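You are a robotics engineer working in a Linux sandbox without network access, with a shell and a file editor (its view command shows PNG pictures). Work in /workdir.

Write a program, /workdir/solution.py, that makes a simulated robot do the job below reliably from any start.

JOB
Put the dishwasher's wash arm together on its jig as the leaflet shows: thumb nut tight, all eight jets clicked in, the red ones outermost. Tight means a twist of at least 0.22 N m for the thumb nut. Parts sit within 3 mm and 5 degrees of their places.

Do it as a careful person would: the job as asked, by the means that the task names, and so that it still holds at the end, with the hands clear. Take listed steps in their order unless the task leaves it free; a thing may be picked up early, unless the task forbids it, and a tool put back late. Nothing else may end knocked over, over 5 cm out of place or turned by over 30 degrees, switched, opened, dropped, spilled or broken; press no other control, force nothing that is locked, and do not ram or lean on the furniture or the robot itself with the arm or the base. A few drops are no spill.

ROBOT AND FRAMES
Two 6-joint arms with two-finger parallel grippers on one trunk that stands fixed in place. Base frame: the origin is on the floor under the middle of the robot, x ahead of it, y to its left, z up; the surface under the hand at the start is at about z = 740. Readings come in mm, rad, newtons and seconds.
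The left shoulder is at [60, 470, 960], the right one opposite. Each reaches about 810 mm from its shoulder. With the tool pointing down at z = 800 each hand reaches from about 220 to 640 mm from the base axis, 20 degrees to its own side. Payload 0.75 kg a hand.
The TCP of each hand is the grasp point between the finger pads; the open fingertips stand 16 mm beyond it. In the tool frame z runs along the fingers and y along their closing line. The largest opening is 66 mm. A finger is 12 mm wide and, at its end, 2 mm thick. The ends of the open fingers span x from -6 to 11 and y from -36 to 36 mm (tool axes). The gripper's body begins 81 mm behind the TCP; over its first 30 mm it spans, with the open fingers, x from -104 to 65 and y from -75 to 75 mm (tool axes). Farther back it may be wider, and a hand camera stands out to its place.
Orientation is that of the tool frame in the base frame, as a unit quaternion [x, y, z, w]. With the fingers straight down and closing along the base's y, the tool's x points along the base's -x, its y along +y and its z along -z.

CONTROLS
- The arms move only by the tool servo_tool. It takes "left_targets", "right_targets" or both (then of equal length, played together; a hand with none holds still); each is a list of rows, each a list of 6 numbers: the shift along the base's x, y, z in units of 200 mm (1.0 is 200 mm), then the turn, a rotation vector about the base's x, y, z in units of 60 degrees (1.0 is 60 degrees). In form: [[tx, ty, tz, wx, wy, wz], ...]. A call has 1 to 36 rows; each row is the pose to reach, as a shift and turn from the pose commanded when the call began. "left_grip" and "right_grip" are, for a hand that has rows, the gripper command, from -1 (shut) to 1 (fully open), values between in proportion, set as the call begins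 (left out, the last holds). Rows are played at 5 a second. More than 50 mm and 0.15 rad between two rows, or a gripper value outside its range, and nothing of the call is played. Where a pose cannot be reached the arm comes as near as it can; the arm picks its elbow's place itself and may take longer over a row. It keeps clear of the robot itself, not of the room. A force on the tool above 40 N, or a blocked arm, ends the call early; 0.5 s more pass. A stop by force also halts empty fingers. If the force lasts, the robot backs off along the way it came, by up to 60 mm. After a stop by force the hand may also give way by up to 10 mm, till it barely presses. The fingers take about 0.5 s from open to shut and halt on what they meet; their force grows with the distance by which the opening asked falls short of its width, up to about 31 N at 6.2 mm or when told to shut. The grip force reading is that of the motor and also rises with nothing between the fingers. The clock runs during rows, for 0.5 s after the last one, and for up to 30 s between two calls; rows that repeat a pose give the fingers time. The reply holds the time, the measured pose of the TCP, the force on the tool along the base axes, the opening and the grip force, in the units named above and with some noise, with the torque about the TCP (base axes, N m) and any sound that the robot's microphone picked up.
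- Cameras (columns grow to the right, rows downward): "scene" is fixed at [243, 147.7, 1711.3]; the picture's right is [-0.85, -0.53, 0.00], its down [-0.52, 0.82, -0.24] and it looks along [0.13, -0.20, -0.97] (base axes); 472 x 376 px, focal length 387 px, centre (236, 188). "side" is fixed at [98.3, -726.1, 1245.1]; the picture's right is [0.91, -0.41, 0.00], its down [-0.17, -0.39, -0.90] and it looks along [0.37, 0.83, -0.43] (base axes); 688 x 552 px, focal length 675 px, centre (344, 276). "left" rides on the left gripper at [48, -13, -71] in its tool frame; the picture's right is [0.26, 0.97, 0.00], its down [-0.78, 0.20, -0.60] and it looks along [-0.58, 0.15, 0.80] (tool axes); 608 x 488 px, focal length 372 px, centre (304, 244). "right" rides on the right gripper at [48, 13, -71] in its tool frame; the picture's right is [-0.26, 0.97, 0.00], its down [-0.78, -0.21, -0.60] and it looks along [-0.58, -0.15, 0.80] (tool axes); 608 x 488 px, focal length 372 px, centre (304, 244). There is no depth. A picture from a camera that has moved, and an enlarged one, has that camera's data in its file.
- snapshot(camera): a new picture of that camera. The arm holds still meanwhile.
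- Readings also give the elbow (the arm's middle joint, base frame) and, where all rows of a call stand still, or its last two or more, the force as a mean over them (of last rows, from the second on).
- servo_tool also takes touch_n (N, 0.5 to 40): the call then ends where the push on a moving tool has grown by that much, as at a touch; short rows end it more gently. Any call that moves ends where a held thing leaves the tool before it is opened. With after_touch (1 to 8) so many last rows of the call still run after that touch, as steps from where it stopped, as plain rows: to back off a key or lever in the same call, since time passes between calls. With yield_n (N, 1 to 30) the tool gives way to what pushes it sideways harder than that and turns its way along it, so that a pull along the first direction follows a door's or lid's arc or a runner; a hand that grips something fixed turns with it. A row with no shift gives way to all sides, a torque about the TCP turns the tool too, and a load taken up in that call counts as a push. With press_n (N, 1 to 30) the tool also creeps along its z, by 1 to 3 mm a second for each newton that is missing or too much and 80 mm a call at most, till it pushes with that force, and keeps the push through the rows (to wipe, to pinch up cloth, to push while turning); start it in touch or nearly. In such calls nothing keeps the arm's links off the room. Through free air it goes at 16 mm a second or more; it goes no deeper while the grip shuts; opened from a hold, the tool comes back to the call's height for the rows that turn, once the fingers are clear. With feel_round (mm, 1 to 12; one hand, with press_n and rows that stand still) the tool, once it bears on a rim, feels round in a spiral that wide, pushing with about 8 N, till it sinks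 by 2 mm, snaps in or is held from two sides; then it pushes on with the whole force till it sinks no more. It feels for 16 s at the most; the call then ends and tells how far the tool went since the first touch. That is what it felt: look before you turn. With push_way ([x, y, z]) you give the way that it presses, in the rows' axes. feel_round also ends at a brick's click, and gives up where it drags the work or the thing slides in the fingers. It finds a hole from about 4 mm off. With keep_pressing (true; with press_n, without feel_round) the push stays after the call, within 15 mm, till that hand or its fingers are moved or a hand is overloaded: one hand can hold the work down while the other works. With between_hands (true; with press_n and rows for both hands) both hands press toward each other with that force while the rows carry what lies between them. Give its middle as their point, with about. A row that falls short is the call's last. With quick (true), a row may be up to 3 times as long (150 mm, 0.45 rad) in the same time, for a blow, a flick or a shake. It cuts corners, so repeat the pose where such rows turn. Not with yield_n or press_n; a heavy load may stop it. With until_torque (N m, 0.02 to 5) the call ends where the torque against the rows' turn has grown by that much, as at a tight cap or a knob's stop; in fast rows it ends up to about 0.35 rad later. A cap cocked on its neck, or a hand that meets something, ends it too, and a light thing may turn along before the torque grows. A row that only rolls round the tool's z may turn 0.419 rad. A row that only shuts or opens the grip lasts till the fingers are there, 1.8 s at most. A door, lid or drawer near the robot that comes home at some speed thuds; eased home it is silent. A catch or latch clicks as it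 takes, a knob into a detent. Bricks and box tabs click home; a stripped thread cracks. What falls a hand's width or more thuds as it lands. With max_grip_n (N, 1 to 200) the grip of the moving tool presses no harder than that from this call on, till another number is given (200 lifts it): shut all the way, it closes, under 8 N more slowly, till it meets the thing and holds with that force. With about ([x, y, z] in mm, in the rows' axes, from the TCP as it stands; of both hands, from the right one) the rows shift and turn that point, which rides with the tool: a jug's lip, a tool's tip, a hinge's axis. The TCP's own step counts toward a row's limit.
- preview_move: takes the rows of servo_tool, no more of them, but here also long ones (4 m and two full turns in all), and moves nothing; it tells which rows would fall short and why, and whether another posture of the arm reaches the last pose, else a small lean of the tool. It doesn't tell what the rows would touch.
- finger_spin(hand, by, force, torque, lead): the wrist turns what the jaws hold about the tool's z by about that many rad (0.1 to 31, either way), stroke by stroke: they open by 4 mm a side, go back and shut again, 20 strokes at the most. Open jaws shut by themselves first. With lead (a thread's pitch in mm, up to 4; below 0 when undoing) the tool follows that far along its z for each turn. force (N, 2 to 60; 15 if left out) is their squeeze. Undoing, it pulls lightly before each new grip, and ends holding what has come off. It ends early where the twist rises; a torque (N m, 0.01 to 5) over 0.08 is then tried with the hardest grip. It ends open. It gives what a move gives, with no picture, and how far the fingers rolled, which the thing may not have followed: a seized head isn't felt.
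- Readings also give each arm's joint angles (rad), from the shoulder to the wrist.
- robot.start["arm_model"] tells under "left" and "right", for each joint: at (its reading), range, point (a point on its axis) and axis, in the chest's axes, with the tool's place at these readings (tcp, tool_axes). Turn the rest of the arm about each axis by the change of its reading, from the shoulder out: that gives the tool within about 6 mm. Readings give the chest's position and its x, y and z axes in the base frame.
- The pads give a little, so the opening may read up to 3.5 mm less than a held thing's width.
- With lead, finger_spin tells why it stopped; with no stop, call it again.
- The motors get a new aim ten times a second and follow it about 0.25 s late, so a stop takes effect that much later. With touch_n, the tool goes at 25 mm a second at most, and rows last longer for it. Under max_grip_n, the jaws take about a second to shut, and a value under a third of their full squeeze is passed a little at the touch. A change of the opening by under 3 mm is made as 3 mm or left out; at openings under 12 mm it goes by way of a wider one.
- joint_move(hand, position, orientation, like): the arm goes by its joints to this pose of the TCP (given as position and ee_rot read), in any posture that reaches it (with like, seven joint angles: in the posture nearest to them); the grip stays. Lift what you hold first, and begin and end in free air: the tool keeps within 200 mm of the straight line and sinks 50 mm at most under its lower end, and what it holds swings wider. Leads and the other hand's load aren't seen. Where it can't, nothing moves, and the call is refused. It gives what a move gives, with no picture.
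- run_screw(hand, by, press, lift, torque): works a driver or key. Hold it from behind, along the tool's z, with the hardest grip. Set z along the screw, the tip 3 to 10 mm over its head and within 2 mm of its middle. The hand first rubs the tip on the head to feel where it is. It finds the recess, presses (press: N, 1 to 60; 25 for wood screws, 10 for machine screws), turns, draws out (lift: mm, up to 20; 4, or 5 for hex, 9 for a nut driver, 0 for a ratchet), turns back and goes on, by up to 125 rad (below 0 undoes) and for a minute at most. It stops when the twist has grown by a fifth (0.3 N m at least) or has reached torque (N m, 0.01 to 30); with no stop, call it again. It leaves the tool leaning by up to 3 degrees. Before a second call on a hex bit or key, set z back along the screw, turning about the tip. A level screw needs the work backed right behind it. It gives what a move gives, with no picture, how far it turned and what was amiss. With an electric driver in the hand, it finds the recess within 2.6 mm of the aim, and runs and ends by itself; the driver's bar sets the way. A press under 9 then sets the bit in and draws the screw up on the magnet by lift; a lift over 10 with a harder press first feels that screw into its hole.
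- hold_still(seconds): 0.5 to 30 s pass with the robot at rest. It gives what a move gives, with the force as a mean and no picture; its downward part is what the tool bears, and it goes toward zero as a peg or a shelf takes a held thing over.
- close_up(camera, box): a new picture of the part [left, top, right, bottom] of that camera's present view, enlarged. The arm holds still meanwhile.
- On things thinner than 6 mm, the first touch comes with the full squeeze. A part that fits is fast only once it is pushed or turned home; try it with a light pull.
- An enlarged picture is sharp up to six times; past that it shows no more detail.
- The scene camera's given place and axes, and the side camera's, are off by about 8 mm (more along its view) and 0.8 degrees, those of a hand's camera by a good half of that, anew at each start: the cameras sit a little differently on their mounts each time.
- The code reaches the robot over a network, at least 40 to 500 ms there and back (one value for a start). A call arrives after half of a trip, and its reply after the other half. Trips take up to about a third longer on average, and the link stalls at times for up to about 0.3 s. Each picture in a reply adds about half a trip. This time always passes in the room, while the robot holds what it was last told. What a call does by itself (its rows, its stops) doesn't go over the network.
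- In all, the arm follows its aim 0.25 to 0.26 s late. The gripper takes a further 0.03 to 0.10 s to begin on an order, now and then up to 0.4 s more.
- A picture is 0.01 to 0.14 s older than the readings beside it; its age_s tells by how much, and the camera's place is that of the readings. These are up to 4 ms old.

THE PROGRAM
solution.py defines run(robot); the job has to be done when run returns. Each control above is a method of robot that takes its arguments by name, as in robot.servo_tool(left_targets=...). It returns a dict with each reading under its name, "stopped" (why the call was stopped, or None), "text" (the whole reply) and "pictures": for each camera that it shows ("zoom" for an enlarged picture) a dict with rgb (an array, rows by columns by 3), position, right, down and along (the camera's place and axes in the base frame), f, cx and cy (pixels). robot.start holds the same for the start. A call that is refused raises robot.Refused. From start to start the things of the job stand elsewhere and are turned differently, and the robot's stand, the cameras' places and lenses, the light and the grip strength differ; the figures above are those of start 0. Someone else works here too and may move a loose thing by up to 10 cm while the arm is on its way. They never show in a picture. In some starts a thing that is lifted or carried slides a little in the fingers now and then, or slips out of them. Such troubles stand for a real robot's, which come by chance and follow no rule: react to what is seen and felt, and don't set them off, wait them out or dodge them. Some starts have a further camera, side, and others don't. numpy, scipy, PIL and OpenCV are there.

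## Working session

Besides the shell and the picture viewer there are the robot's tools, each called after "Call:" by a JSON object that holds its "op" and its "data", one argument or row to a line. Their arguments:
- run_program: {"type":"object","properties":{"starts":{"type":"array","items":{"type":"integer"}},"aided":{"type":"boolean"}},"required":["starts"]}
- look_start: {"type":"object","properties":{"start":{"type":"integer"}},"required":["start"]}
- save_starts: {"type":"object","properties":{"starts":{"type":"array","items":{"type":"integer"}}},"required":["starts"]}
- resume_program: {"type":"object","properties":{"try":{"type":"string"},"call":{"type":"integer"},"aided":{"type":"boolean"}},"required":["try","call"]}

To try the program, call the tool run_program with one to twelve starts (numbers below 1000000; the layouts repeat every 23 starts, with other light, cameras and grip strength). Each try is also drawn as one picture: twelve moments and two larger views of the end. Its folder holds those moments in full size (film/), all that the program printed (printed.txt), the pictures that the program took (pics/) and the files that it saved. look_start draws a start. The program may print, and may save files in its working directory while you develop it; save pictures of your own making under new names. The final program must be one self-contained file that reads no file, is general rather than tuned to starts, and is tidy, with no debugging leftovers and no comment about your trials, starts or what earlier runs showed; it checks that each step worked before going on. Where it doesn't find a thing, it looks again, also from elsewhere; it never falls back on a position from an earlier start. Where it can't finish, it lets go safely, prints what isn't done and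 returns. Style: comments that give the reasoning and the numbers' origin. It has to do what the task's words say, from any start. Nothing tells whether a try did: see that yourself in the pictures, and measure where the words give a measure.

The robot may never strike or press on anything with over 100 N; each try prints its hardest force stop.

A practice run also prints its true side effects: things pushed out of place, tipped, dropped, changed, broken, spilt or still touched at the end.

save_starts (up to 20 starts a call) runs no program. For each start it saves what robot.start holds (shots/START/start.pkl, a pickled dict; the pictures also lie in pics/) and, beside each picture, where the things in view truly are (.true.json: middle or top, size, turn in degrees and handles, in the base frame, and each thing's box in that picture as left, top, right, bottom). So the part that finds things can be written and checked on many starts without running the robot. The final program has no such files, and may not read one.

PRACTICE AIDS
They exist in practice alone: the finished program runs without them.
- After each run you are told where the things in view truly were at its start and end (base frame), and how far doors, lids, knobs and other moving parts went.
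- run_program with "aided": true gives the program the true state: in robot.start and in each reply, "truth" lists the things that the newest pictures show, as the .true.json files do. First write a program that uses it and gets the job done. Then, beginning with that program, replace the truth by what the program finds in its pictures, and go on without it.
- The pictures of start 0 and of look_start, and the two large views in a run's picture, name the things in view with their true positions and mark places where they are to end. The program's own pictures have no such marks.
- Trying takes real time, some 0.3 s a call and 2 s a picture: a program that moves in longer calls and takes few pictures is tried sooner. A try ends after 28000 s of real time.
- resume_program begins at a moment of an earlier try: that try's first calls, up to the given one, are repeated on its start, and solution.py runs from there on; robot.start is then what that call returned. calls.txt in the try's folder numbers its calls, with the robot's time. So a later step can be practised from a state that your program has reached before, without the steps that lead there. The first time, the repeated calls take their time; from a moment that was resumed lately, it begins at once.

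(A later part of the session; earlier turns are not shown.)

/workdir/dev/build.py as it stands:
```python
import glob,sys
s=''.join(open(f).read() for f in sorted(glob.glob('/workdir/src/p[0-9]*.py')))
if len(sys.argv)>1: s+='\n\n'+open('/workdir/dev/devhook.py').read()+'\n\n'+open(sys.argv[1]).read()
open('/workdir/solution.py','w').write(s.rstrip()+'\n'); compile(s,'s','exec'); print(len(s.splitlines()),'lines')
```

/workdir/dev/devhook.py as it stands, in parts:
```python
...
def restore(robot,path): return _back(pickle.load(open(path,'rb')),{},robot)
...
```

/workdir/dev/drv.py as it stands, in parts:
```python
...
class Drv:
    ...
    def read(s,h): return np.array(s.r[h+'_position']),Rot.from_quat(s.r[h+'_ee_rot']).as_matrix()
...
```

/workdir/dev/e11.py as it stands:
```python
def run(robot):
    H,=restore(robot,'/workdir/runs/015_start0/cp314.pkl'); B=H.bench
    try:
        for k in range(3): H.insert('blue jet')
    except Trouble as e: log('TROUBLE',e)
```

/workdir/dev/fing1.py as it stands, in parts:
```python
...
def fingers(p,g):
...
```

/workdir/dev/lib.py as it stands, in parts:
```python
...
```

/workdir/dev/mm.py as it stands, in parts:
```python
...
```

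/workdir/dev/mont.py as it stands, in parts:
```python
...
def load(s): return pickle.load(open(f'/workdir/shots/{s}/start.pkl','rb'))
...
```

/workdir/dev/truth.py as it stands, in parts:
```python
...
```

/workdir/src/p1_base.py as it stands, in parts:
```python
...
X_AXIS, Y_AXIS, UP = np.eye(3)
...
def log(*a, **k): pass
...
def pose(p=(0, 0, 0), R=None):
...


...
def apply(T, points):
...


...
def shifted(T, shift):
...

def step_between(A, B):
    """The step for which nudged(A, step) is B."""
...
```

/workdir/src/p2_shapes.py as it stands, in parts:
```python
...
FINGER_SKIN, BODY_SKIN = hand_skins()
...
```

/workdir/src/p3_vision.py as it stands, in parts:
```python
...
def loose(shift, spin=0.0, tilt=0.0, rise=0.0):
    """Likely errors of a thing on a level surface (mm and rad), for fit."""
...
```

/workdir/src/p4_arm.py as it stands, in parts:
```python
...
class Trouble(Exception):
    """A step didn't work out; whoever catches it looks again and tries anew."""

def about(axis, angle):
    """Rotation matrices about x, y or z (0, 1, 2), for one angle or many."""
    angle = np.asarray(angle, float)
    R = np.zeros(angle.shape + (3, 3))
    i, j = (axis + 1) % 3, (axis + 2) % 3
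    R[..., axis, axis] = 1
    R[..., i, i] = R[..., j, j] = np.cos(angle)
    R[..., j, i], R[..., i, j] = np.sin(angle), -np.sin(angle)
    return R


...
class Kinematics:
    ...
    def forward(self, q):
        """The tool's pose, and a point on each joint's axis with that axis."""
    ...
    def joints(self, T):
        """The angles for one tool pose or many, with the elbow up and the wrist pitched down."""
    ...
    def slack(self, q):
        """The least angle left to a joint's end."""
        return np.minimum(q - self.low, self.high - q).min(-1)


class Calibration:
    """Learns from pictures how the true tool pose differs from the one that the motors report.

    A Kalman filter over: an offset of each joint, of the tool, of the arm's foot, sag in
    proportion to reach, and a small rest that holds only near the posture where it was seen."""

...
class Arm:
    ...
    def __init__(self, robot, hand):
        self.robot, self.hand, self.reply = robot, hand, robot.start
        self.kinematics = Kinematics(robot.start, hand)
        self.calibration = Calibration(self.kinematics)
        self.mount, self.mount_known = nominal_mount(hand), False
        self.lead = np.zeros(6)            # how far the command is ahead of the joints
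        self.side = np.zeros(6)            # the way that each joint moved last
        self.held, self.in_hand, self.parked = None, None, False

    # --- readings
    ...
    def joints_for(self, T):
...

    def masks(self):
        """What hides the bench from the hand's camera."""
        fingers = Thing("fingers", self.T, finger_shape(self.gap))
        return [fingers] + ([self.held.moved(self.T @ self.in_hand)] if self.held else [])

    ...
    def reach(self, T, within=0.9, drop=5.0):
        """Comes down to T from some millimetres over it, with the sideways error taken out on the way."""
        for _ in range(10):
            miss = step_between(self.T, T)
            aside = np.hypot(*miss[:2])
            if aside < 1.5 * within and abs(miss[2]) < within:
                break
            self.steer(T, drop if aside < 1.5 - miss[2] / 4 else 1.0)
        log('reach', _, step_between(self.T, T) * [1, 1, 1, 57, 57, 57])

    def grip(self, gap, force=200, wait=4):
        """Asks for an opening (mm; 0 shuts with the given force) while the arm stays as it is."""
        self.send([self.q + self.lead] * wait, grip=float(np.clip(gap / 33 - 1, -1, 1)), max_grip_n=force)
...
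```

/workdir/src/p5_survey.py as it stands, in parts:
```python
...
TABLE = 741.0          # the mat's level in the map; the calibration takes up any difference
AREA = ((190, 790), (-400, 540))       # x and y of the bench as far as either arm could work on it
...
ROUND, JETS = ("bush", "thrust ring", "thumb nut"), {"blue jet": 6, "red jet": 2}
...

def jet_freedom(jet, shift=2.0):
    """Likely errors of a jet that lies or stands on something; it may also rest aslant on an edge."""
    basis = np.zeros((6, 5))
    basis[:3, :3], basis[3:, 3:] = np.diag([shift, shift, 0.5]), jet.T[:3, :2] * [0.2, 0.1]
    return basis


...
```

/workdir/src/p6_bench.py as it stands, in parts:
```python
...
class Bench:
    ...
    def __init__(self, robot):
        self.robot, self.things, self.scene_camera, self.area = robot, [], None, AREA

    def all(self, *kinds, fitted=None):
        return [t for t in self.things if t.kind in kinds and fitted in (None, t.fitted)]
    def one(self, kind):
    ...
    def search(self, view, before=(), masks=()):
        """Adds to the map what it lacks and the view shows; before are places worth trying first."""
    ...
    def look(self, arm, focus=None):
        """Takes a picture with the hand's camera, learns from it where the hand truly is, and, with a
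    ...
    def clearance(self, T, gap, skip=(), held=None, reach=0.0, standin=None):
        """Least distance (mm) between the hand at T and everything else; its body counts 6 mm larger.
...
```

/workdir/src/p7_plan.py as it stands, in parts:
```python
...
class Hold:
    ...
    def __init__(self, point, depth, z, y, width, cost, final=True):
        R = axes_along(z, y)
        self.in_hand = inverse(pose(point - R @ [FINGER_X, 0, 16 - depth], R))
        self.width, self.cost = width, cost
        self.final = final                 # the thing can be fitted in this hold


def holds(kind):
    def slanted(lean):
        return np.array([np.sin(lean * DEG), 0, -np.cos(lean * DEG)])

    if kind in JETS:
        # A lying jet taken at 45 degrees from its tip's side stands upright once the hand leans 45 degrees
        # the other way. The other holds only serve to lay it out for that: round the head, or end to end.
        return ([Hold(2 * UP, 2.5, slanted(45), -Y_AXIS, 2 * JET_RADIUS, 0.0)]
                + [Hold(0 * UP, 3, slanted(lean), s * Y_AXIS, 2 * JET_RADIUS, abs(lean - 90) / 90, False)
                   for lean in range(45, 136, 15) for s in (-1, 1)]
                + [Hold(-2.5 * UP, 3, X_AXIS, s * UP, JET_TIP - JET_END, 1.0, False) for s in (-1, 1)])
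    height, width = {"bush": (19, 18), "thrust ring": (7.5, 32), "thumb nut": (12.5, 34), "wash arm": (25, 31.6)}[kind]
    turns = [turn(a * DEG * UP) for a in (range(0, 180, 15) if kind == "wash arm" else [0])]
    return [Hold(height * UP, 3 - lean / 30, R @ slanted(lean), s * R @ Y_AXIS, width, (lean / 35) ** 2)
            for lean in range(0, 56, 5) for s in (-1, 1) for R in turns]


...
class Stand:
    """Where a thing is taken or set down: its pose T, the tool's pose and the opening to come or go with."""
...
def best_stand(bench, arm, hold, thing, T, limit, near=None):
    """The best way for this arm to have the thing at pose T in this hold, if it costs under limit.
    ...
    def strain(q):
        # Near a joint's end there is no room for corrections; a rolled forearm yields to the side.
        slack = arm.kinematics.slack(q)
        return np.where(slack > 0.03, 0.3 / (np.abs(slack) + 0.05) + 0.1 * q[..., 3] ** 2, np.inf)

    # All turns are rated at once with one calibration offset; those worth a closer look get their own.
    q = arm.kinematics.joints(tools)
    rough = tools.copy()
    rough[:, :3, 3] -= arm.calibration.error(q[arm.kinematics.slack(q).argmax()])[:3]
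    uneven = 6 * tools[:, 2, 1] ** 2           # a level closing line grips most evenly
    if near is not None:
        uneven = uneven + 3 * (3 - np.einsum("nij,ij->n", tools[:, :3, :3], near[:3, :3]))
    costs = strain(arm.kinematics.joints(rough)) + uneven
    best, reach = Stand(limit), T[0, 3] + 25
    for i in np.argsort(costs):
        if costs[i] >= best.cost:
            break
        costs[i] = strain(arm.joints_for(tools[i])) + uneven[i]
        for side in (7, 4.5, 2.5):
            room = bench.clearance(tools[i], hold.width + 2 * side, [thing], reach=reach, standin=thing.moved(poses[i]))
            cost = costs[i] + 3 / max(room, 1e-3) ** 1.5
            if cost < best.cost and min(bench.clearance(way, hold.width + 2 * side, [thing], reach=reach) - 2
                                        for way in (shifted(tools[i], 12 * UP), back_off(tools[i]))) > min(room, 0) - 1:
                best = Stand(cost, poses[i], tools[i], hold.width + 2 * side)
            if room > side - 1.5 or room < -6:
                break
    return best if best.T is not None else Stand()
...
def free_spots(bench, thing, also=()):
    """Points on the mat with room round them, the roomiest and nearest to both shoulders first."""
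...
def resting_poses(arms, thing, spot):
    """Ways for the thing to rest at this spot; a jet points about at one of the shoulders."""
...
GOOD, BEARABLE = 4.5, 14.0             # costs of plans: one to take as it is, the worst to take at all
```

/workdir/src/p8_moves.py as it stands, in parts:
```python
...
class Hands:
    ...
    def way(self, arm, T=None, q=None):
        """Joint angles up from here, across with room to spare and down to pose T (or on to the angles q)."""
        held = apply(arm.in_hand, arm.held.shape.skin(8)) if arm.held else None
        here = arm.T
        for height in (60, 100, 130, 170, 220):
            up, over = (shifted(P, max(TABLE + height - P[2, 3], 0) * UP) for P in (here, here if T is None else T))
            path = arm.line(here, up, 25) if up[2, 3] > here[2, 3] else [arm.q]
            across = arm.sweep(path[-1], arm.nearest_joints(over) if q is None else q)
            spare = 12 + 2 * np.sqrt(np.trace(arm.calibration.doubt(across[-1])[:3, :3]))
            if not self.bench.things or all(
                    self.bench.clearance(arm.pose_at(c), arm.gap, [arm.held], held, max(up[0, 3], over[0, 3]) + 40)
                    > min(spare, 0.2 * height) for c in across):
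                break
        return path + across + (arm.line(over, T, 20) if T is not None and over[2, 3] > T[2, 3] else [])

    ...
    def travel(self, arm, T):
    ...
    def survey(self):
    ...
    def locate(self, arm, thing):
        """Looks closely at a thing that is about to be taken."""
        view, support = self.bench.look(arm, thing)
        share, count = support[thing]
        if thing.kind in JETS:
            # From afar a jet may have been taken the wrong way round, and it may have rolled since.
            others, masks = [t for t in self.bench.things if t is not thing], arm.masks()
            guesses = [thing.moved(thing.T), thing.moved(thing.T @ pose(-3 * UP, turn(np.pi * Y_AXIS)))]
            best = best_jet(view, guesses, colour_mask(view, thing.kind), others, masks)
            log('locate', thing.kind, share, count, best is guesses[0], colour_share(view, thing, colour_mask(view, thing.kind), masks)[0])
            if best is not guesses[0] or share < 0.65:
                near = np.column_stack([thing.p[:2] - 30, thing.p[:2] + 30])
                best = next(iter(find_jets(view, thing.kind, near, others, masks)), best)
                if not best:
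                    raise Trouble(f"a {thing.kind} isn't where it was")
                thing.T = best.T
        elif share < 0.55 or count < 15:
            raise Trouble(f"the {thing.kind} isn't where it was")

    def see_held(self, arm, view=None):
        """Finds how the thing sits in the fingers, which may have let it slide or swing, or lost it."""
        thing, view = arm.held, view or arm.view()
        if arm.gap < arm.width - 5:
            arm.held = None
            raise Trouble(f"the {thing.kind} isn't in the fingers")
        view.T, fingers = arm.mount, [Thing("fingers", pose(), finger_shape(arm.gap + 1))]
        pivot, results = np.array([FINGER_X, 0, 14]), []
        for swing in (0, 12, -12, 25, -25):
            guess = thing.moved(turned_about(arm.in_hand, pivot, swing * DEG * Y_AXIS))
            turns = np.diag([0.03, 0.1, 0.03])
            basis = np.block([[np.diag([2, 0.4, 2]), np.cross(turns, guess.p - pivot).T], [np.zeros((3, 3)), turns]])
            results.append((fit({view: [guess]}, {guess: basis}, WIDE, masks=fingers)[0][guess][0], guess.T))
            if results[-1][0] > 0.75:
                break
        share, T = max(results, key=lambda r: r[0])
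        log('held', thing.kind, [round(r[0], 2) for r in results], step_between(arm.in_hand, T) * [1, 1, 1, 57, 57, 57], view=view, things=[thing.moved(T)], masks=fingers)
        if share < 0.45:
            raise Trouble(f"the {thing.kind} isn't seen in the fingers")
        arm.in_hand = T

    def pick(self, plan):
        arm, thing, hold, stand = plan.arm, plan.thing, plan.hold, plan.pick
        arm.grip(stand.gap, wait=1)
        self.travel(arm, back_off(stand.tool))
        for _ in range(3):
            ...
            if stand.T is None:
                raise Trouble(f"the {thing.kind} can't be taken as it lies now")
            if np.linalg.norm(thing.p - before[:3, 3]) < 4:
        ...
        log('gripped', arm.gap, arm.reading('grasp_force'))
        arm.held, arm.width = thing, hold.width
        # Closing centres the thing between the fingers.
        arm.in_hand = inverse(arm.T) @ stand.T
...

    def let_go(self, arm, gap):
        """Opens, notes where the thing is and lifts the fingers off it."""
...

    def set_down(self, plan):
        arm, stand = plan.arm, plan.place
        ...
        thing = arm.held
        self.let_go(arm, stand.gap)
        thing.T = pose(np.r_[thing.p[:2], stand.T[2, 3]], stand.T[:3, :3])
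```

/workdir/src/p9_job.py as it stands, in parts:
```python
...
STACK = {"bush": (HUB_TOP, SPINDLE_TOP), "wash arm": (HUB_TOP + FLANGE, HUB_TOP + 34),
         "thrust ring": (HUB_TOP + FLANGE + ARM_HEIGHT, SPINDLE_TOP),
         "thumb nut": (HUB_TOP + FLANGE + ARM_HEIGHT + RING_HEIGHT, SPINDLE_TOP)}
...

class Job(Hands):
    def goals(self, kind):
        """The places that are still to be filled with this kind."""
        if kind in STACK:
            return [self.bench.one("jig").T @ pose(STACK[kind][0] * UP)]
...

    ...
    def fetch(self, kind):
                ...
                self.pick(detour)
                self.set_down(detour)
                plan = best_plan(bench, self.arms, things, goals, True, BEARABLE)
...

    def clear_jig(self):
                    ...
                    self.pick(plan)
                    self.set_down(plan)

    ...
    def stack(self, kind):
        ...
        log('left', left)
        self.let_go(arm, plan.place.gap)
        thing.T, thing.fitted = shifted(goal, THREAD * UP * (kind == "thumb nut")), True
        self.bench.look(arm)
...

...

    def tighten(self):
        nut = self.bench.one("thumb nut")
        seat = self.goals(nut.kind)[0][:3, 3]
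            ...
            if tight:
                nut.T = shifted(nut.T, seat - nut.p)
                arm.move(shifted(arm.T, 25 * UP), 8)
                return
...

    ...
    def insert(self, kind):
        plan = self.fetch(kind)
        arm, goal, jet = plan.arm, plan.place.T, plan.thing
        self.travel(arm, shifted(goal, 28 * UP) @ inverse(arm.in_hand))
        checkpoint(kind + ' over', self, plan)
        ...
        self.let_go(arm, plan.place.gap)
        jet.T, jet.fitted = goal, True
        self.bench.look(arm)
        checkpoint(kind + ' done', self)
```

View /workdir/dev/m.png

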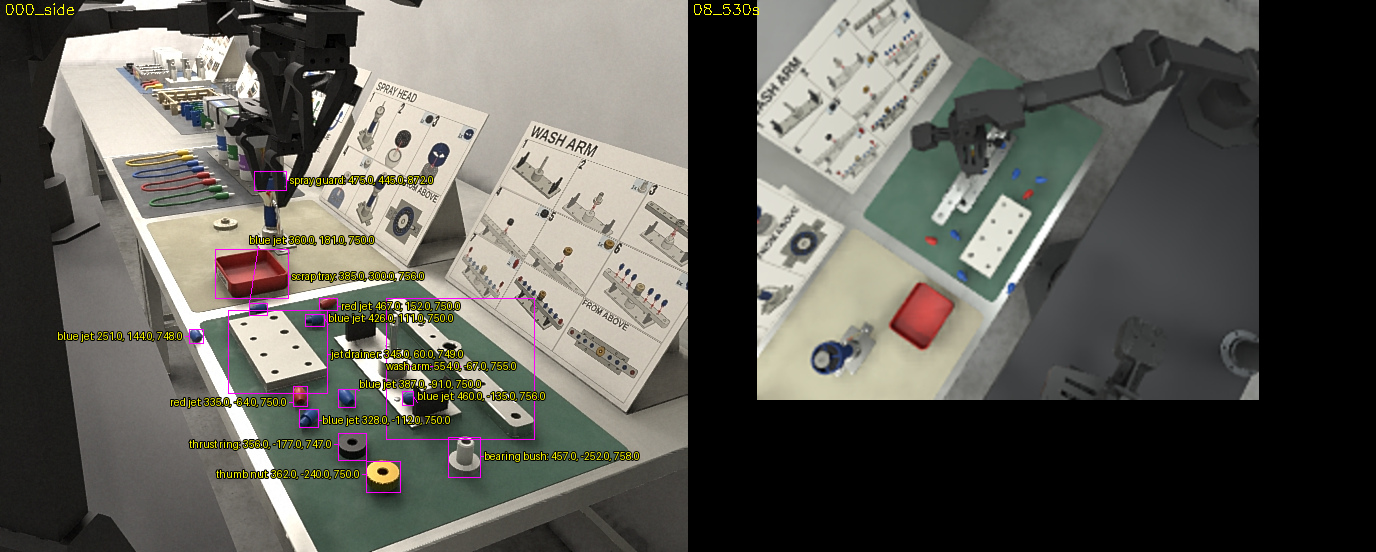

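```bash
cd /workdir; cat > dev/an3.py <<'E'
from lib import *
import re
out=pickle.load(open('/workdir/runs/017_start0/probe.pkl','rb'))
f=FINGER_SKIN+[0,24,0]; P=np.vstack([f,f*[1,-1,1],BODY_SKIN])
ok,bad=[],[]
for Ts,t in out:
    m=re.search(r"\(row (\d+): ([^;]*); short by ([\d.]+)",t)
    if not m: ok+=Ts[-1:]; continue
    i=int(m[1])-1
    if 'body' in m[2]:
        T=shifted(Ts[i],float(m[3])*X_AXIS); bad.append(T); p=apply(T,P)
        print(T[:3,3].round(),'z',T[:3,2],'x',T[:3,0],' '.join('%4.0f'%(p[p[:,2]<h,0].min()) for h in (780,800,820,840,860,880,900)))
best=[]
for top in range(780,920,4):
    for front in range(120,260,2):
        def d(T):
            p=apply(T,P); a=p[:,0]-front; b=p[:,2]-top
            return np.where((a>0)&(b>0),np.hypot(a,b),np.maximum(a,b)).min()
        v=np.array([d(T) for T in bad]); best.append((v.std(),top,front,v.mean(),v.max(),v.min()))
for b in sorted(best)[:6]: print(np.array(b))
E
cd dev; python3 an3.py
```

```text
[ 207. -250.  750.] z [ 0.  0. -1.] x [-1.  0.  0.]  189  183  141  141  141  141  141
[ 294. -250.  750.] z [ 0.71  0.   -0.71] x [-0.71  0.   -0.71]  181  181  181  170  150  134  124
[ 249. -250.  750.] z [ 0.    0.71 -0.71] x [-0.   -0.71 -0.71]  173  173  173  173  173  173  173
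[ 253. -250.  750.] z [ 0.    0.71 -0.71] x [0.   0.71 0.71]  177  177  177  177  177  177  177
[ 281. -250.  750.] z [ 0.61 -0.35 -0.71] x [-0.61  0.35 -0.71]  171  171  166  163  143  129  117
[ 281. -250.  750.] z [ 0.35 -0.61 -0.71] x [-0.35  0.61 -0.71]  183  178  171  171  171  171  168
[ 269. -250.  750.] z [ 0.42  0.   -0.91] x [-0.91  0.   -0.42]  231  175  169  169  169  169  169
[ 231. -250.  750.] z [-0.25  0.43 -0.87] x [-0.43  0.75  0.5 ]  193  185  171  171  171  171  171
[ 207. -100.  750.] z [ 0.  0. -1.] x [-1.  0.  0.]  189  183  141  141  141  141  141
[ 290. -100.  750.] z [ 0.71  0.   -0.71] x [-0.71  0.   -0.71]  177  177  177  166  146  130  120
[ 283. -100.  750.] z [ 0.61  0.35 -0.71] x [-0.61 -0.35 -0.71]  173  173  168  160  145  131  119
[ 281. -100.  750.] z [ 0.61 -0.35 -0.71] x [-0.61  0.35 -0.71]  171  171  166  163  143  129  117
[ 281. -100.  750.] z [ 0.35 -0.61 -0.71] x [-0.35  0.61 -0.71]  183  178  171  171  171  171  168
[ 269. -100.  750.] z [ 0.42  0.   -0.91] x [-0.91  0.   -0.42]  231  175  169  169  169  169  169
[ 260. -100.  750.] z [ 0.3   0.3  -0.91] x [-0.64 -0.64 -0.42]  196  171  166  160  160  160  160
[ 229. -100.  750.] z [-0.25  0.43 -0.87] x [-0.43  0.75  0.5 ]  191  183  169  169  169  169  169
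[207.   0. 750.] z [ 0.  0. -1.] x [-1.  0.  0.]  189  183  141  141  141  141  141
[281.   0. 750.] z [ 0.71  0.   -0.71] x [-0.71  0.   -0.71]  168  168  168  157  137  121  111
[282.   0. 750.] z [ 0.61  0.35 -0.71] x [-0.61 -0.35 -0.71]  172  172  167  159  144  130  118
[248.   0. 750.] z [ 0.    0.71 -0.71] x [-0.   -0.71 -0.71]  172  172  172  172  172  172  172
[253.   0. 750.] z [ 0.    0.71 -0.71] x [0.   0.71 0.71]  177  177  177  177  177  177  177
[282.   0. 750.] z [ 0.61 -0.35 -0.71] x [-0.61  0.35 -0.71]  172  172  167  164  144  130  118
[269.   0. 750.] z [ 0.42  0.   -0.91] x [-0.91  0.   -0.42]  231  175  169  169  169  169  169
[261.   0. 750.] z [ 0.3   0.3  -0.91] x [-0.64 -0.64 -0.42]  197  172  167  161  161  161  161
[229.   0. 750.] z [-0.25  0.43 -0.87] x [-0.43  0.75  0.5 ]  191  183  169  169  169  169  169
[282. 120. 750.] z [ 0.61  0.35 -0.71] x [-0.61 -0.35 -0.71]  172  172  167  159  144  130  118
[279. 120. 750.] z [ 0.35  0.61 -0.71] x [-0.35 -0.61 -0.71]  181  175  169  169  169  169  166
[248. 120. 750.] z [ 0.    0.71 -0.71] x [-0.   -0.71 -0.71]  172  172  172  172  172  172  172
[253. 120. 750.] z [ 0.    0.71 -0.71] x [0.   0.71 0.71]  177  177  177  177  177  177  177
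[261. 120. 750.] z [ 0.3   0.3  -0.91] x [-0.64 -0.64 -0.42]  197  172  167  161  161  161  161
[229. 120. 750.] z [-0.25  0.43 -0.87] x [-0.43  0.75  0.5 ]  191  183  169  169  169  169  169
[  3.65 856.   210.   -38.95 -29.14 -44.16]
[  3.65 860.   214.   -42.95 -33.14 -48.16]
[  3.65 864.   218.   -46.95 -37.14 -52.16]
[  3.65 868.   222.   -50.95 -41.14 -56.16]
[  3.65 872.   226.   -54.95 -45.14 -60.16]
[  3.65 876.   230.   -58.95 -49.14 -64.16]
```

```bash
cd /workdir; python3 dev/truth.py 0 1 2 3 4 5 6 7 8 9 10 11 | grep '==' | sed 's/.*\] \(\[[^]]*\]\) shoulders/\1/' | cut -c1-100 | sort | uniq -c | head -5
python3 - <<'E'
p='/workdir/src/p4_arm.py'; s=open(p).read()
s=s.replace('''        return np.minimum(q - self.low, self.high - q).min(-1)
''','''        return np.minimum(q - self.low, self.high - q).min(-1)

    def off_deck(self, q):
        """Whether the hand is clear of the deck that the arms stand on. Previews of moves put the zone
        that the robot keeps out of at 122 mm before and 135 mm below the shoulders; 8 mm are added."""
        points = apply(self.forward(q)[0], np.vstack([BODY_SKIN, FINGER_SKIN + 20 * Y_AXIS, -20 * Y_AXIS + FINGER_SKIN * [1, -1, 1]]))
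        return not ((points - self.shoulder)[:, [0, 2]] < [130, -127]).all(1).any()
''')
s=s.replace('''        log('reach', _, step_between(self.T, T) * [1, 1, 1, 57, 57, 57])
''','''        log('reach', _, step_between(self.T, T) * [1, 1, 1, 57, 57, 57])
        if np.linalg.norm((self.T - T)[:3, 3]) > 3 + within:
            raise Trouble(f"the {self.hand} hand doesn't get to its place")
''')
open(p,'w').write(s)
p='/workdir/src/p7_plan.py'; s=open(p).read()
s=s.replace('''        costs[i] = strain(arm.joints_for(tools[i])) + uneven[i]
''','''        q = arm.joints_for(tools[i])
        costs[i] = strain(q) + uneven[i]
        if costs[i] >= best.cost or not arm.kinematics.off_deck(q):
            continue
''')
s=s.replace('(12.5, 34)','(13.5, 34)')
open(p,'w').write(s)
p='/workdir/src/p8_moves.py'; s=open(p).read()
s=s.replace("> min(spare, 0.2 * height) for c in across):","> min(spare, 0.2 * height) and arm.kinematics.off_deck(c) for c in across):")
open(p,'w').write(s)
E
python3 dev/build.py dev/e11.py
```

```text
      1 [-0.0, -0.0, 960.0] [60.0, 470.0, 0.0] [60.0, -470.0, 0.0] f [387.3, 371.5, 371.5, 674.8]
      1 [-0.0, 0.0, 960.1] [60.0, 470.0, 0.0] [60.0, -470.0, 0.0] f [358.0, 371.5, 371.5, 583.0]
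      1 [-0.0, 0.1, 959.9] [60.0, 470.0, 0.0] [60.0, -470.0, 0.0] f [339.0, 371.5, 371.5, 657.8]
      1 [-0.1, -0.0, 960.0] [60.0, 470.0, 0.0] [60.0, -470.0, 0.0] f [353.9, 371.5, 371.5, 642.0]
      1 [-0.1, -0.0, 960.0] [60.0, 470.0, 0.0] [60.0, -470.0, 0.0] f [381.7, 371.5, 371.5, 758.3]
1700 lines
```

Call:
{"op": "resume_program", "data": {
  "try": "015_start0",
  "call": 314
}}

```text
start 0: the program ran to its end; ended at 579 s after 8 calls; force stops 0; side effects: none; picture: runs/018_start0/film.png
truly, at the start (base frame, mm): bearing bush middle [457.0, -252.0, 758.0], turned -45.0 degrees; wash arm middle [554.0, -67.0, 755.0], turned -92.0 degrees; thrust ring middle [356.0, -177.0, 747.0], turned 94.0 degrees; thumb nut middle [362.0, -240.0, 750.0], turned -140.0 degrees; blue jet middle [426.0, 111.0, 750.0], turned 167.0 degrees; blue jet middle [387.0, -91.0, 750.0], turned 94.0 degrees; blue jet middle [460.0, -135.0, 756.0], turned -19.0 degrees; red jet middle [467.0, 152.0, 750.0], turned 12.0 degrees; blue jet middle [251.0, 144.0, 748.0], turned -174.0 degrees; blue jet middle [360.0, 181.0, 750.0], turned 163.0 degrees; blue jet middle [328.0, -112.0, 750.0], turned -147.0 degrees; red jet middle [335.0, -64.0, 750.0], turned 75.0 degrees; jet drainer middle [345.0, 60.0, 749.0], turned -90.0 degrees; scrap tray middle [385.0, 300.0, 756.0], turned -90.0 degrees; knurled nut middle [475.0, 445.0, 890.0], turned -90.0 degrees; spray guard middle [475.0, 445.0, 872.0], turned -90.0 degrees
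truly, at the end (base frame, mm): bearing bush middle [470.0, -60.0, 788.0], turned -120.0 degrees; wash arm middle [470.0, -60.0, 793.0], turned -90.0 degrees; thrust ring middle [470.0, -60.0, 813.0], turned 135.0 degrees; thumb nut middle [470.0, -60.0, 828.0], turned 101.0 degrees; blue jet middle [426.0, 111.0, 750.0], turned 167.0 degrees; blue jet middle [387.0, -91.0, 750.0], turned 94.0 degrees; blue jet middle [460.0, -135.0, 756.0], turned -19.0 degrees; red jet middle [467.0, 152.0, 750.0], turned 12.0 degrees; blue jet middle [251.0, 144.0, 748.0], turned -174.0 degrees; blue jet middle [360.0, 181.0, 750.0], turned 163.0 degrees; blue jet middle [328.0, -112.0, 750.0], turned -147.0 degrees; red jet middle [335.0, -64.0, 750.0], turned 75.0 degrees; jet drainer middle [345.0, 60.0, 749.0], turned -90.0 degrees; scrap tray middle [385.0, 300.0, 756.0], turned -90.0 degrees; black disc middle [475.0, 445.0, 868.0], turned -90.0 degrees; spray guard middle [475.0, 445.0, 872.0], turned -90.0 degrees
```

```bash
cd /workdir; dev/L 018 | sed 's/ lead.*//; s/ M \[.*//' | grep -v 'look .* score 0.[789]' | cut -c1-170
```

```text
 1 plan blue jet [362. 159. 750.] l[3.7: 2.5 l40 g5 > 1.2 l45 g14]
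 15 locate blue jet 0.75 131 True 0.83
 15 TROUBLE the blue jet can't be taken as it lies now
```

```bash
cd /workdir; python3 dev/mm.py 2 1 $(ls runs/018_start0/o/*.jpg | tail -2)
```

```text
(no output)
```

View /workdir/dev/m.png

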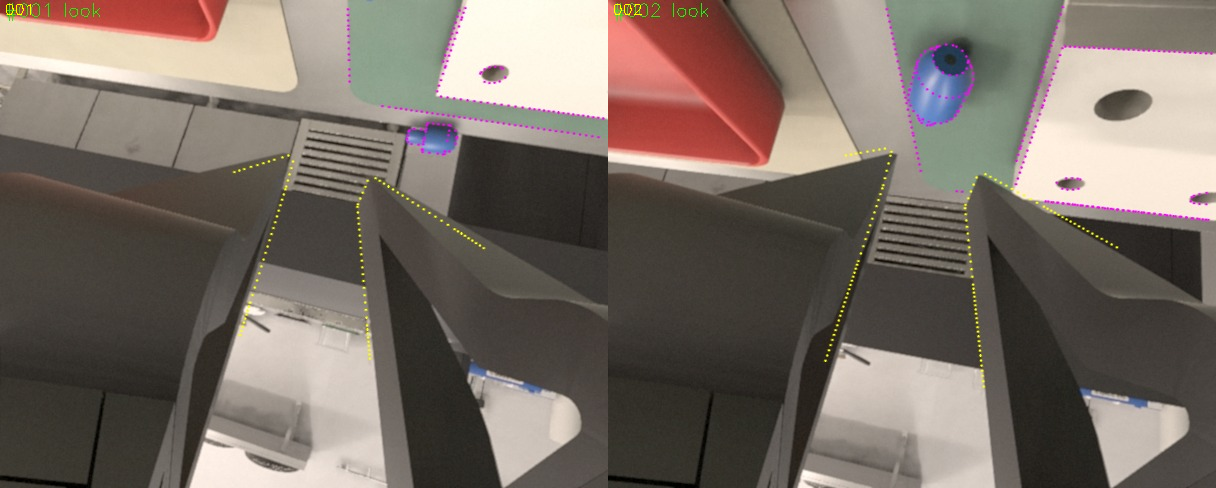

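```bash
cd /workdir; python3 - <<'E'
p='/workdir/src/p4_arm.py'; s=open(p).read()
s=s.replace('''def about(axis, angle):''','''class Rethink(Trouble):
    """A closer look has spoilt a plan; the map is still good."""


def about(axis, angle):''')
open(p,'w').write(s)

p='/workdir/src/p5_survey.py'; s=open(p).read()
s=s.replace('''def jet_freedom(jet, shift=2.0):
    """Likely errors of a jet that lies or stands on something; it may also rest aslant on an edge."""
    basis = np.zeros((6, 5))
    basis[:3, :3], basis[3:, 3:] = np.diag([shift, shift, 0.5]), jet.T[:3, :2] * [0.2, 0.1]
''','''def jet_freedom(jet, shift=2.0):
    """Likely errors of a jet that lies or stands on something; it may also rest aslant on an edge."""
    basis = np.zeros((6, 5))
    basis[:3, :3], basis[3:, 3:] = np.diag([shift, shift, 0.5]), jet.T[:3, :2] * [0.2, 0.05]
''')
open(p,'w').write(s)

p='/workdir/src/p6_bench.py'; s=open(p).read()
s=s.replace("self.robot, self.things, self.scene_camera, self.area = robot, [], None, AREA\n","self.robot, self.things, self.scene_camera, self.area = robot, [], None, AREA\n        self.failures = []                 # tool poses at which something went wrong\n")
s=s.replace('''        if thing.kind in JETS:
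            return jet_freedom(thing, shift)
''','''        if thing.kind in JETS and not thing.fitted:
            return jet_freedom(thing, shift)
        if thing.kind in JETS:
            return loose(0.2, 0, 0.01, shift)
''')
open(p,'w').write(s)

p='/workdir/src/p7_plan.py'; s=open(p).read()
s=s.replace('''    costs = strain(arm.kinematics.joints(rough)) + uneven
''','''    for failed in bench.failures:              # what went wrong once is better tried another way
        uneven = uneven + 1.5 * (np.linalg.norm(tools[:, :3] - failed[:3], axis=1) < [0.35, 0.35, 0.35, 12]).all(1)
    costs = strain(arm.kinematics.joints(rough)) + uneven
''').replace("uneven","extra").replace("# a level closing line grips most evenly","  # a level closing line grips most evenly")
s=s.replace('''        self.final = final                 # the thing can be fitted in this hold
''','''        self.final = final                 # the thing can be fitted in this hold

    def become(self, in_hand):
        """This hold, as it has turned out."""
        hold = copy.copy(self)
        hold.in_hand = in_hand
        return hold
''')
open(p,'w').write(s)

p='/workdir/src/p8_moves.py'; s=open(p).read()
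s=s.replace('raise Trouble(f"the {thing.kind} can\'t be taken as it lies now")','raise Rethink(f"the {thing.kind} can\'t be taken as it lies")')
s=s.replace("arm.gap < arm.width - 5","not arm.holds()")
s=s.replace('''        if not arm.holds():
            arm.held = None
            raise''','''        if not arm.holds():
            raise''')
s=s.replace("        arm.held, arm.width = thing, hold.width\n","        arm.held, arm.hold = thing, hold\n")
a=s.index("    def set_down(")
s=s[:a]+'''    def stand_for_held(self, arm, places, near=None):
        """The best of the places for the held thing as it now sits in the fingers."""
        best = Stand(BEARABLE)
        for T in places:
            best = min(best, best_stand(self.bench, arm, arm.hold.become(arm.in_hand), arm.held, T, best.cost, near),
                       key=lambda stand: stand.cost)
        if best.T is None:
            raise Trouble(f"the {arm.held.kind} has shifted too far in the fingers")
        return best

    def set_down(self, arm, places, near=None):
        """Lays the held thing down at one of the places, pressing it lightly so that it doesn't roll."""
        thing, stand = arm.held, self.stand_for_held(arm, places, near)
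        self.travel(arm, shifted(stand.tool, 16 * UP))
        self.see_held(arm, self.bench.look(arm)[0])
        stand = self.stand_for_held(arm, [stand.T], stand.tool)
        arm.reach(stand.tool, 1.2)
        self.let_go(arm, stand.gap)
        thing.T = pose(np.r_[thing.p[:2], stand.T[2, 3]], stand.T[:3, :3])

    def put_aside(self, arm):
        """Gets the hand free without letting anything fall."""
        if arm.holds():
            thing = arm.held
            spots = [] if thing.kind == "wash arm" else free_spots(self.bench, thing)
            try:
                self.set_down(arm, [T for spot in spots for T in resting_poses(self.arms, thing, spot)] + [thing.T])
            except Trouble:
                if arm.holds():
                    # It sits askew in the fingers: bring it as near to the mat as the hand can go.
                    tool = pose(np.r_[(spots + [thing.p])[0][:2] - (arm.T @ arm.in_hand - arm.T)[:2, 3], TABLE], arm.T[:3, :3])
                    while self.bench.clearance(tool, arm.gap, [thing], apply(arm.in_hand, thing.shape.corners)) < 3:
                        tool = shifted(tool, UP)
                    self.travel(arm, tool)
        arm.grip(arm.gap + 12)
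        arm.held = None
'''
s=s.replace("Lays the held thing down at one of the places, pressing it lightly so that it doesn't roll.","Lays the held thing down at one of the places.")
open(p,'w').write(s)

p='/workdir/src/p4_arm.py'; s=open(p).read()
s=s.replace("        self.held, self.in_hand, self.parked = None, None, False\n","        self.held, self.hold, self.in_hand, self.parked = None, None, None, False\n")
s=s.replace('''    def masks(self):''','''    def holds(self):
        """Whether the fingers are still on the thing; the pads give by up to 3.5 mm."""
        return self.held is not None and self.gap > self.hold.width - 5

    def masks(self):''')
open(p,'w').write(s)

p='/workdir/src/p9_job.py'; s=open(p).read()
s=s.replace("self.set_down(detour)","self.set_down(detour.arm, [detour.place.T], detour.place.tool)").replace("self.set_down(plan)","self.set_down(plan.arm, places, plan.place.tool)")
s+='''
    # --- the whole job

    def open_steps(self):
        """What is still to do, in the leaflet's order."""
        steps = [(f"put the {kind} on", self.stack, kind) for kind in STACK if not self.bench.all(kind, fitted=True)]
        steps += [] if self.tight else [("tighten the thumb nut", self.tighten, "thumb nut")]
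        return steps + [(f"click in a {kind}", self.insert, kind) for kind, count in JETS.items()
                        for _ in range(count - len(self.bench.all(kind, fitted=True)))]

    def recover(self):
        for arm in self.arms:
            if not arm.parked:
                self.bench.failures.append(arm.T)
                self.put_aside(arm)
        self.survey()

    def work(self, most=99):
        failures, astray = 0, False
        while self.open_steps() and failures < 6 and most:
            name, step, kind = self.open_steps()[0]
            try:
                if astray:
                    self.recover()
                step(kind)
                failures, astray = 0, False
                most -= 1
            except Trouble as trouble:
                log('TROUBLE', name, trouble)
                failures += 1
                astray = not isinstance(trouble, Rethink) or failures > 2
'''
s=s.replace("    def tighten(self):\n        nut = self.bench.one(\"thumb nut\")","    def tighten(self, kind):\n        nut = self.bench.one(kind)")
s=s.replace("                nut.T = shifted(nut.T, seat - nut.p)\n","                nut.T, self.tight = shifted(nut.T, seat - nut.p), True\n")
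s=s.replace("class Job(Hands):\n","class Job(Hands):\n    tight = False\n\n")
s=s.replace('''        arm, goal, jet = plan.arm, plan.place.T, plan.thing
''','''        arm, jet = plan.arm, plan.thing
        stand = self.stand_for_held(arm, self.goals(kind), plan.place.tool)
        goal = stand.T
''').replace('''        self.let_go(arm, plan.place.gap)
        jet.T''','''        self.let_go(arm, stand.gap)
        jet.T''').replace('''        jet.T, jet.fitted = goal, True
        self.bench.look(arm)
''','''        jet.T, jet.fitted = goal, True
        log('seat', self.bench.look(arm, jet)[1][jet], jet.p - goal[:3, 3])
        jet.T = goal
''')
open(p,'w').write(s)
E
cat > dev/e11.py <<'E'
def run(robot):
    H,=restore(robot,'/workdir/runs/015_start0/cp314.pkl'); B=H.bench; B.failures=[]; H.tight=True
    H.work(3)
E
python3 dev/build.py dev/e11.py
```

```text
1777 lines
```

Call:
{"op": "resume_program", "data": {
  "try": "015_start0",
  "call": 314
}}

```text
start 0: the program ran to its end; ended at 1204 s after 408 calls; force stops 4, the hardest at 42 N; side effects: none; picture: runs/019_start0/film.png
truly, at the start (base frame, mm): bearing bush middle [457.0, -252.0, 758.0], turned -45.0 degrees; wash arm middle [554.0, -67.0, 755.0], turned -92.0 degrees; thrust ring middle [356.0, -177.0, 747.0], turned 94.0 degrees; thumb nut middle [362.0, -240.0, 750.0], turned -140.0 degrees; blue jet middle [426.0, 111.0, 750.0], turned 167.0 degrees; blue jet middle [387.0, -91.0, 750.0], turned 94.0 degrees; blue jet middle [460.0, -135.0, 756.0], turned -19.0 degrees; red jet middle [467.0, 152.0, 750.0], turned 12.0 degrees; blue jet middle [251.0, 144.0, 748.0], turned -174.0 degrees; blue jet middle [360.0, 181.0, 750.0], turned 163.0 degrees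; blue jet middle [328.0, -112.0, 750.0], turned -147.0 degrees; red jet middle [335.0, -64.0, 750.0], turned 75.0 degrees; jet drainer middle [345.0, 60.0, 749.0], turned -90.0 degrees; scrap tray middle [385.0, 300.0, 756.0], turned -90.0 degrees; knurled nut middle [475.0, 445.0, 890.0], turned -90.0 degrees; spray guard middle [475.0, 445.0, 872.0], turned -90.0 degrees
truly, at the end (base frame, mm): bearing bush middle [470.0, -60.0, 788.0], turned -121.0 degrees; wash arm middle [470.0, -60.0, 793.0], turned -90.0 degrees; thrust ring middle [470.0, -60.0, 813.0], turned 135.0 degrees; thumb nut middle [470.0, -60.0, 828.0], turned 101.0 degrees; blue jet middle [426.0, 111.0, 750.0], turned 167.0 degrees; blue jet middle [469.0, -142.0, 803.0], turned 179.0 degrees; blue jet middle [460.0, -135.0, 756.0], turned -19.0 degrees; red jet middle [467.0, 152.0, 750.0], turned 12.0 degrees; blue jet middle [470.0, -106.0, 802.0], turned 138.0 degrees; blue jet middle [328.0, -136.0, 750.0], turned 106.0 degrees; blue jet middle [469.0, -178.0, 802.0], turned -59.0 degrees; red jet middle [335.0, -64.0, 750.0], turned 75.0 degrees; jet drainer middle [345.0, 60.0, 749.0], turned -90.0 degrees; scrap tray middle [385.0, 300.0, 756.0], turned -90.0 degrees
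```

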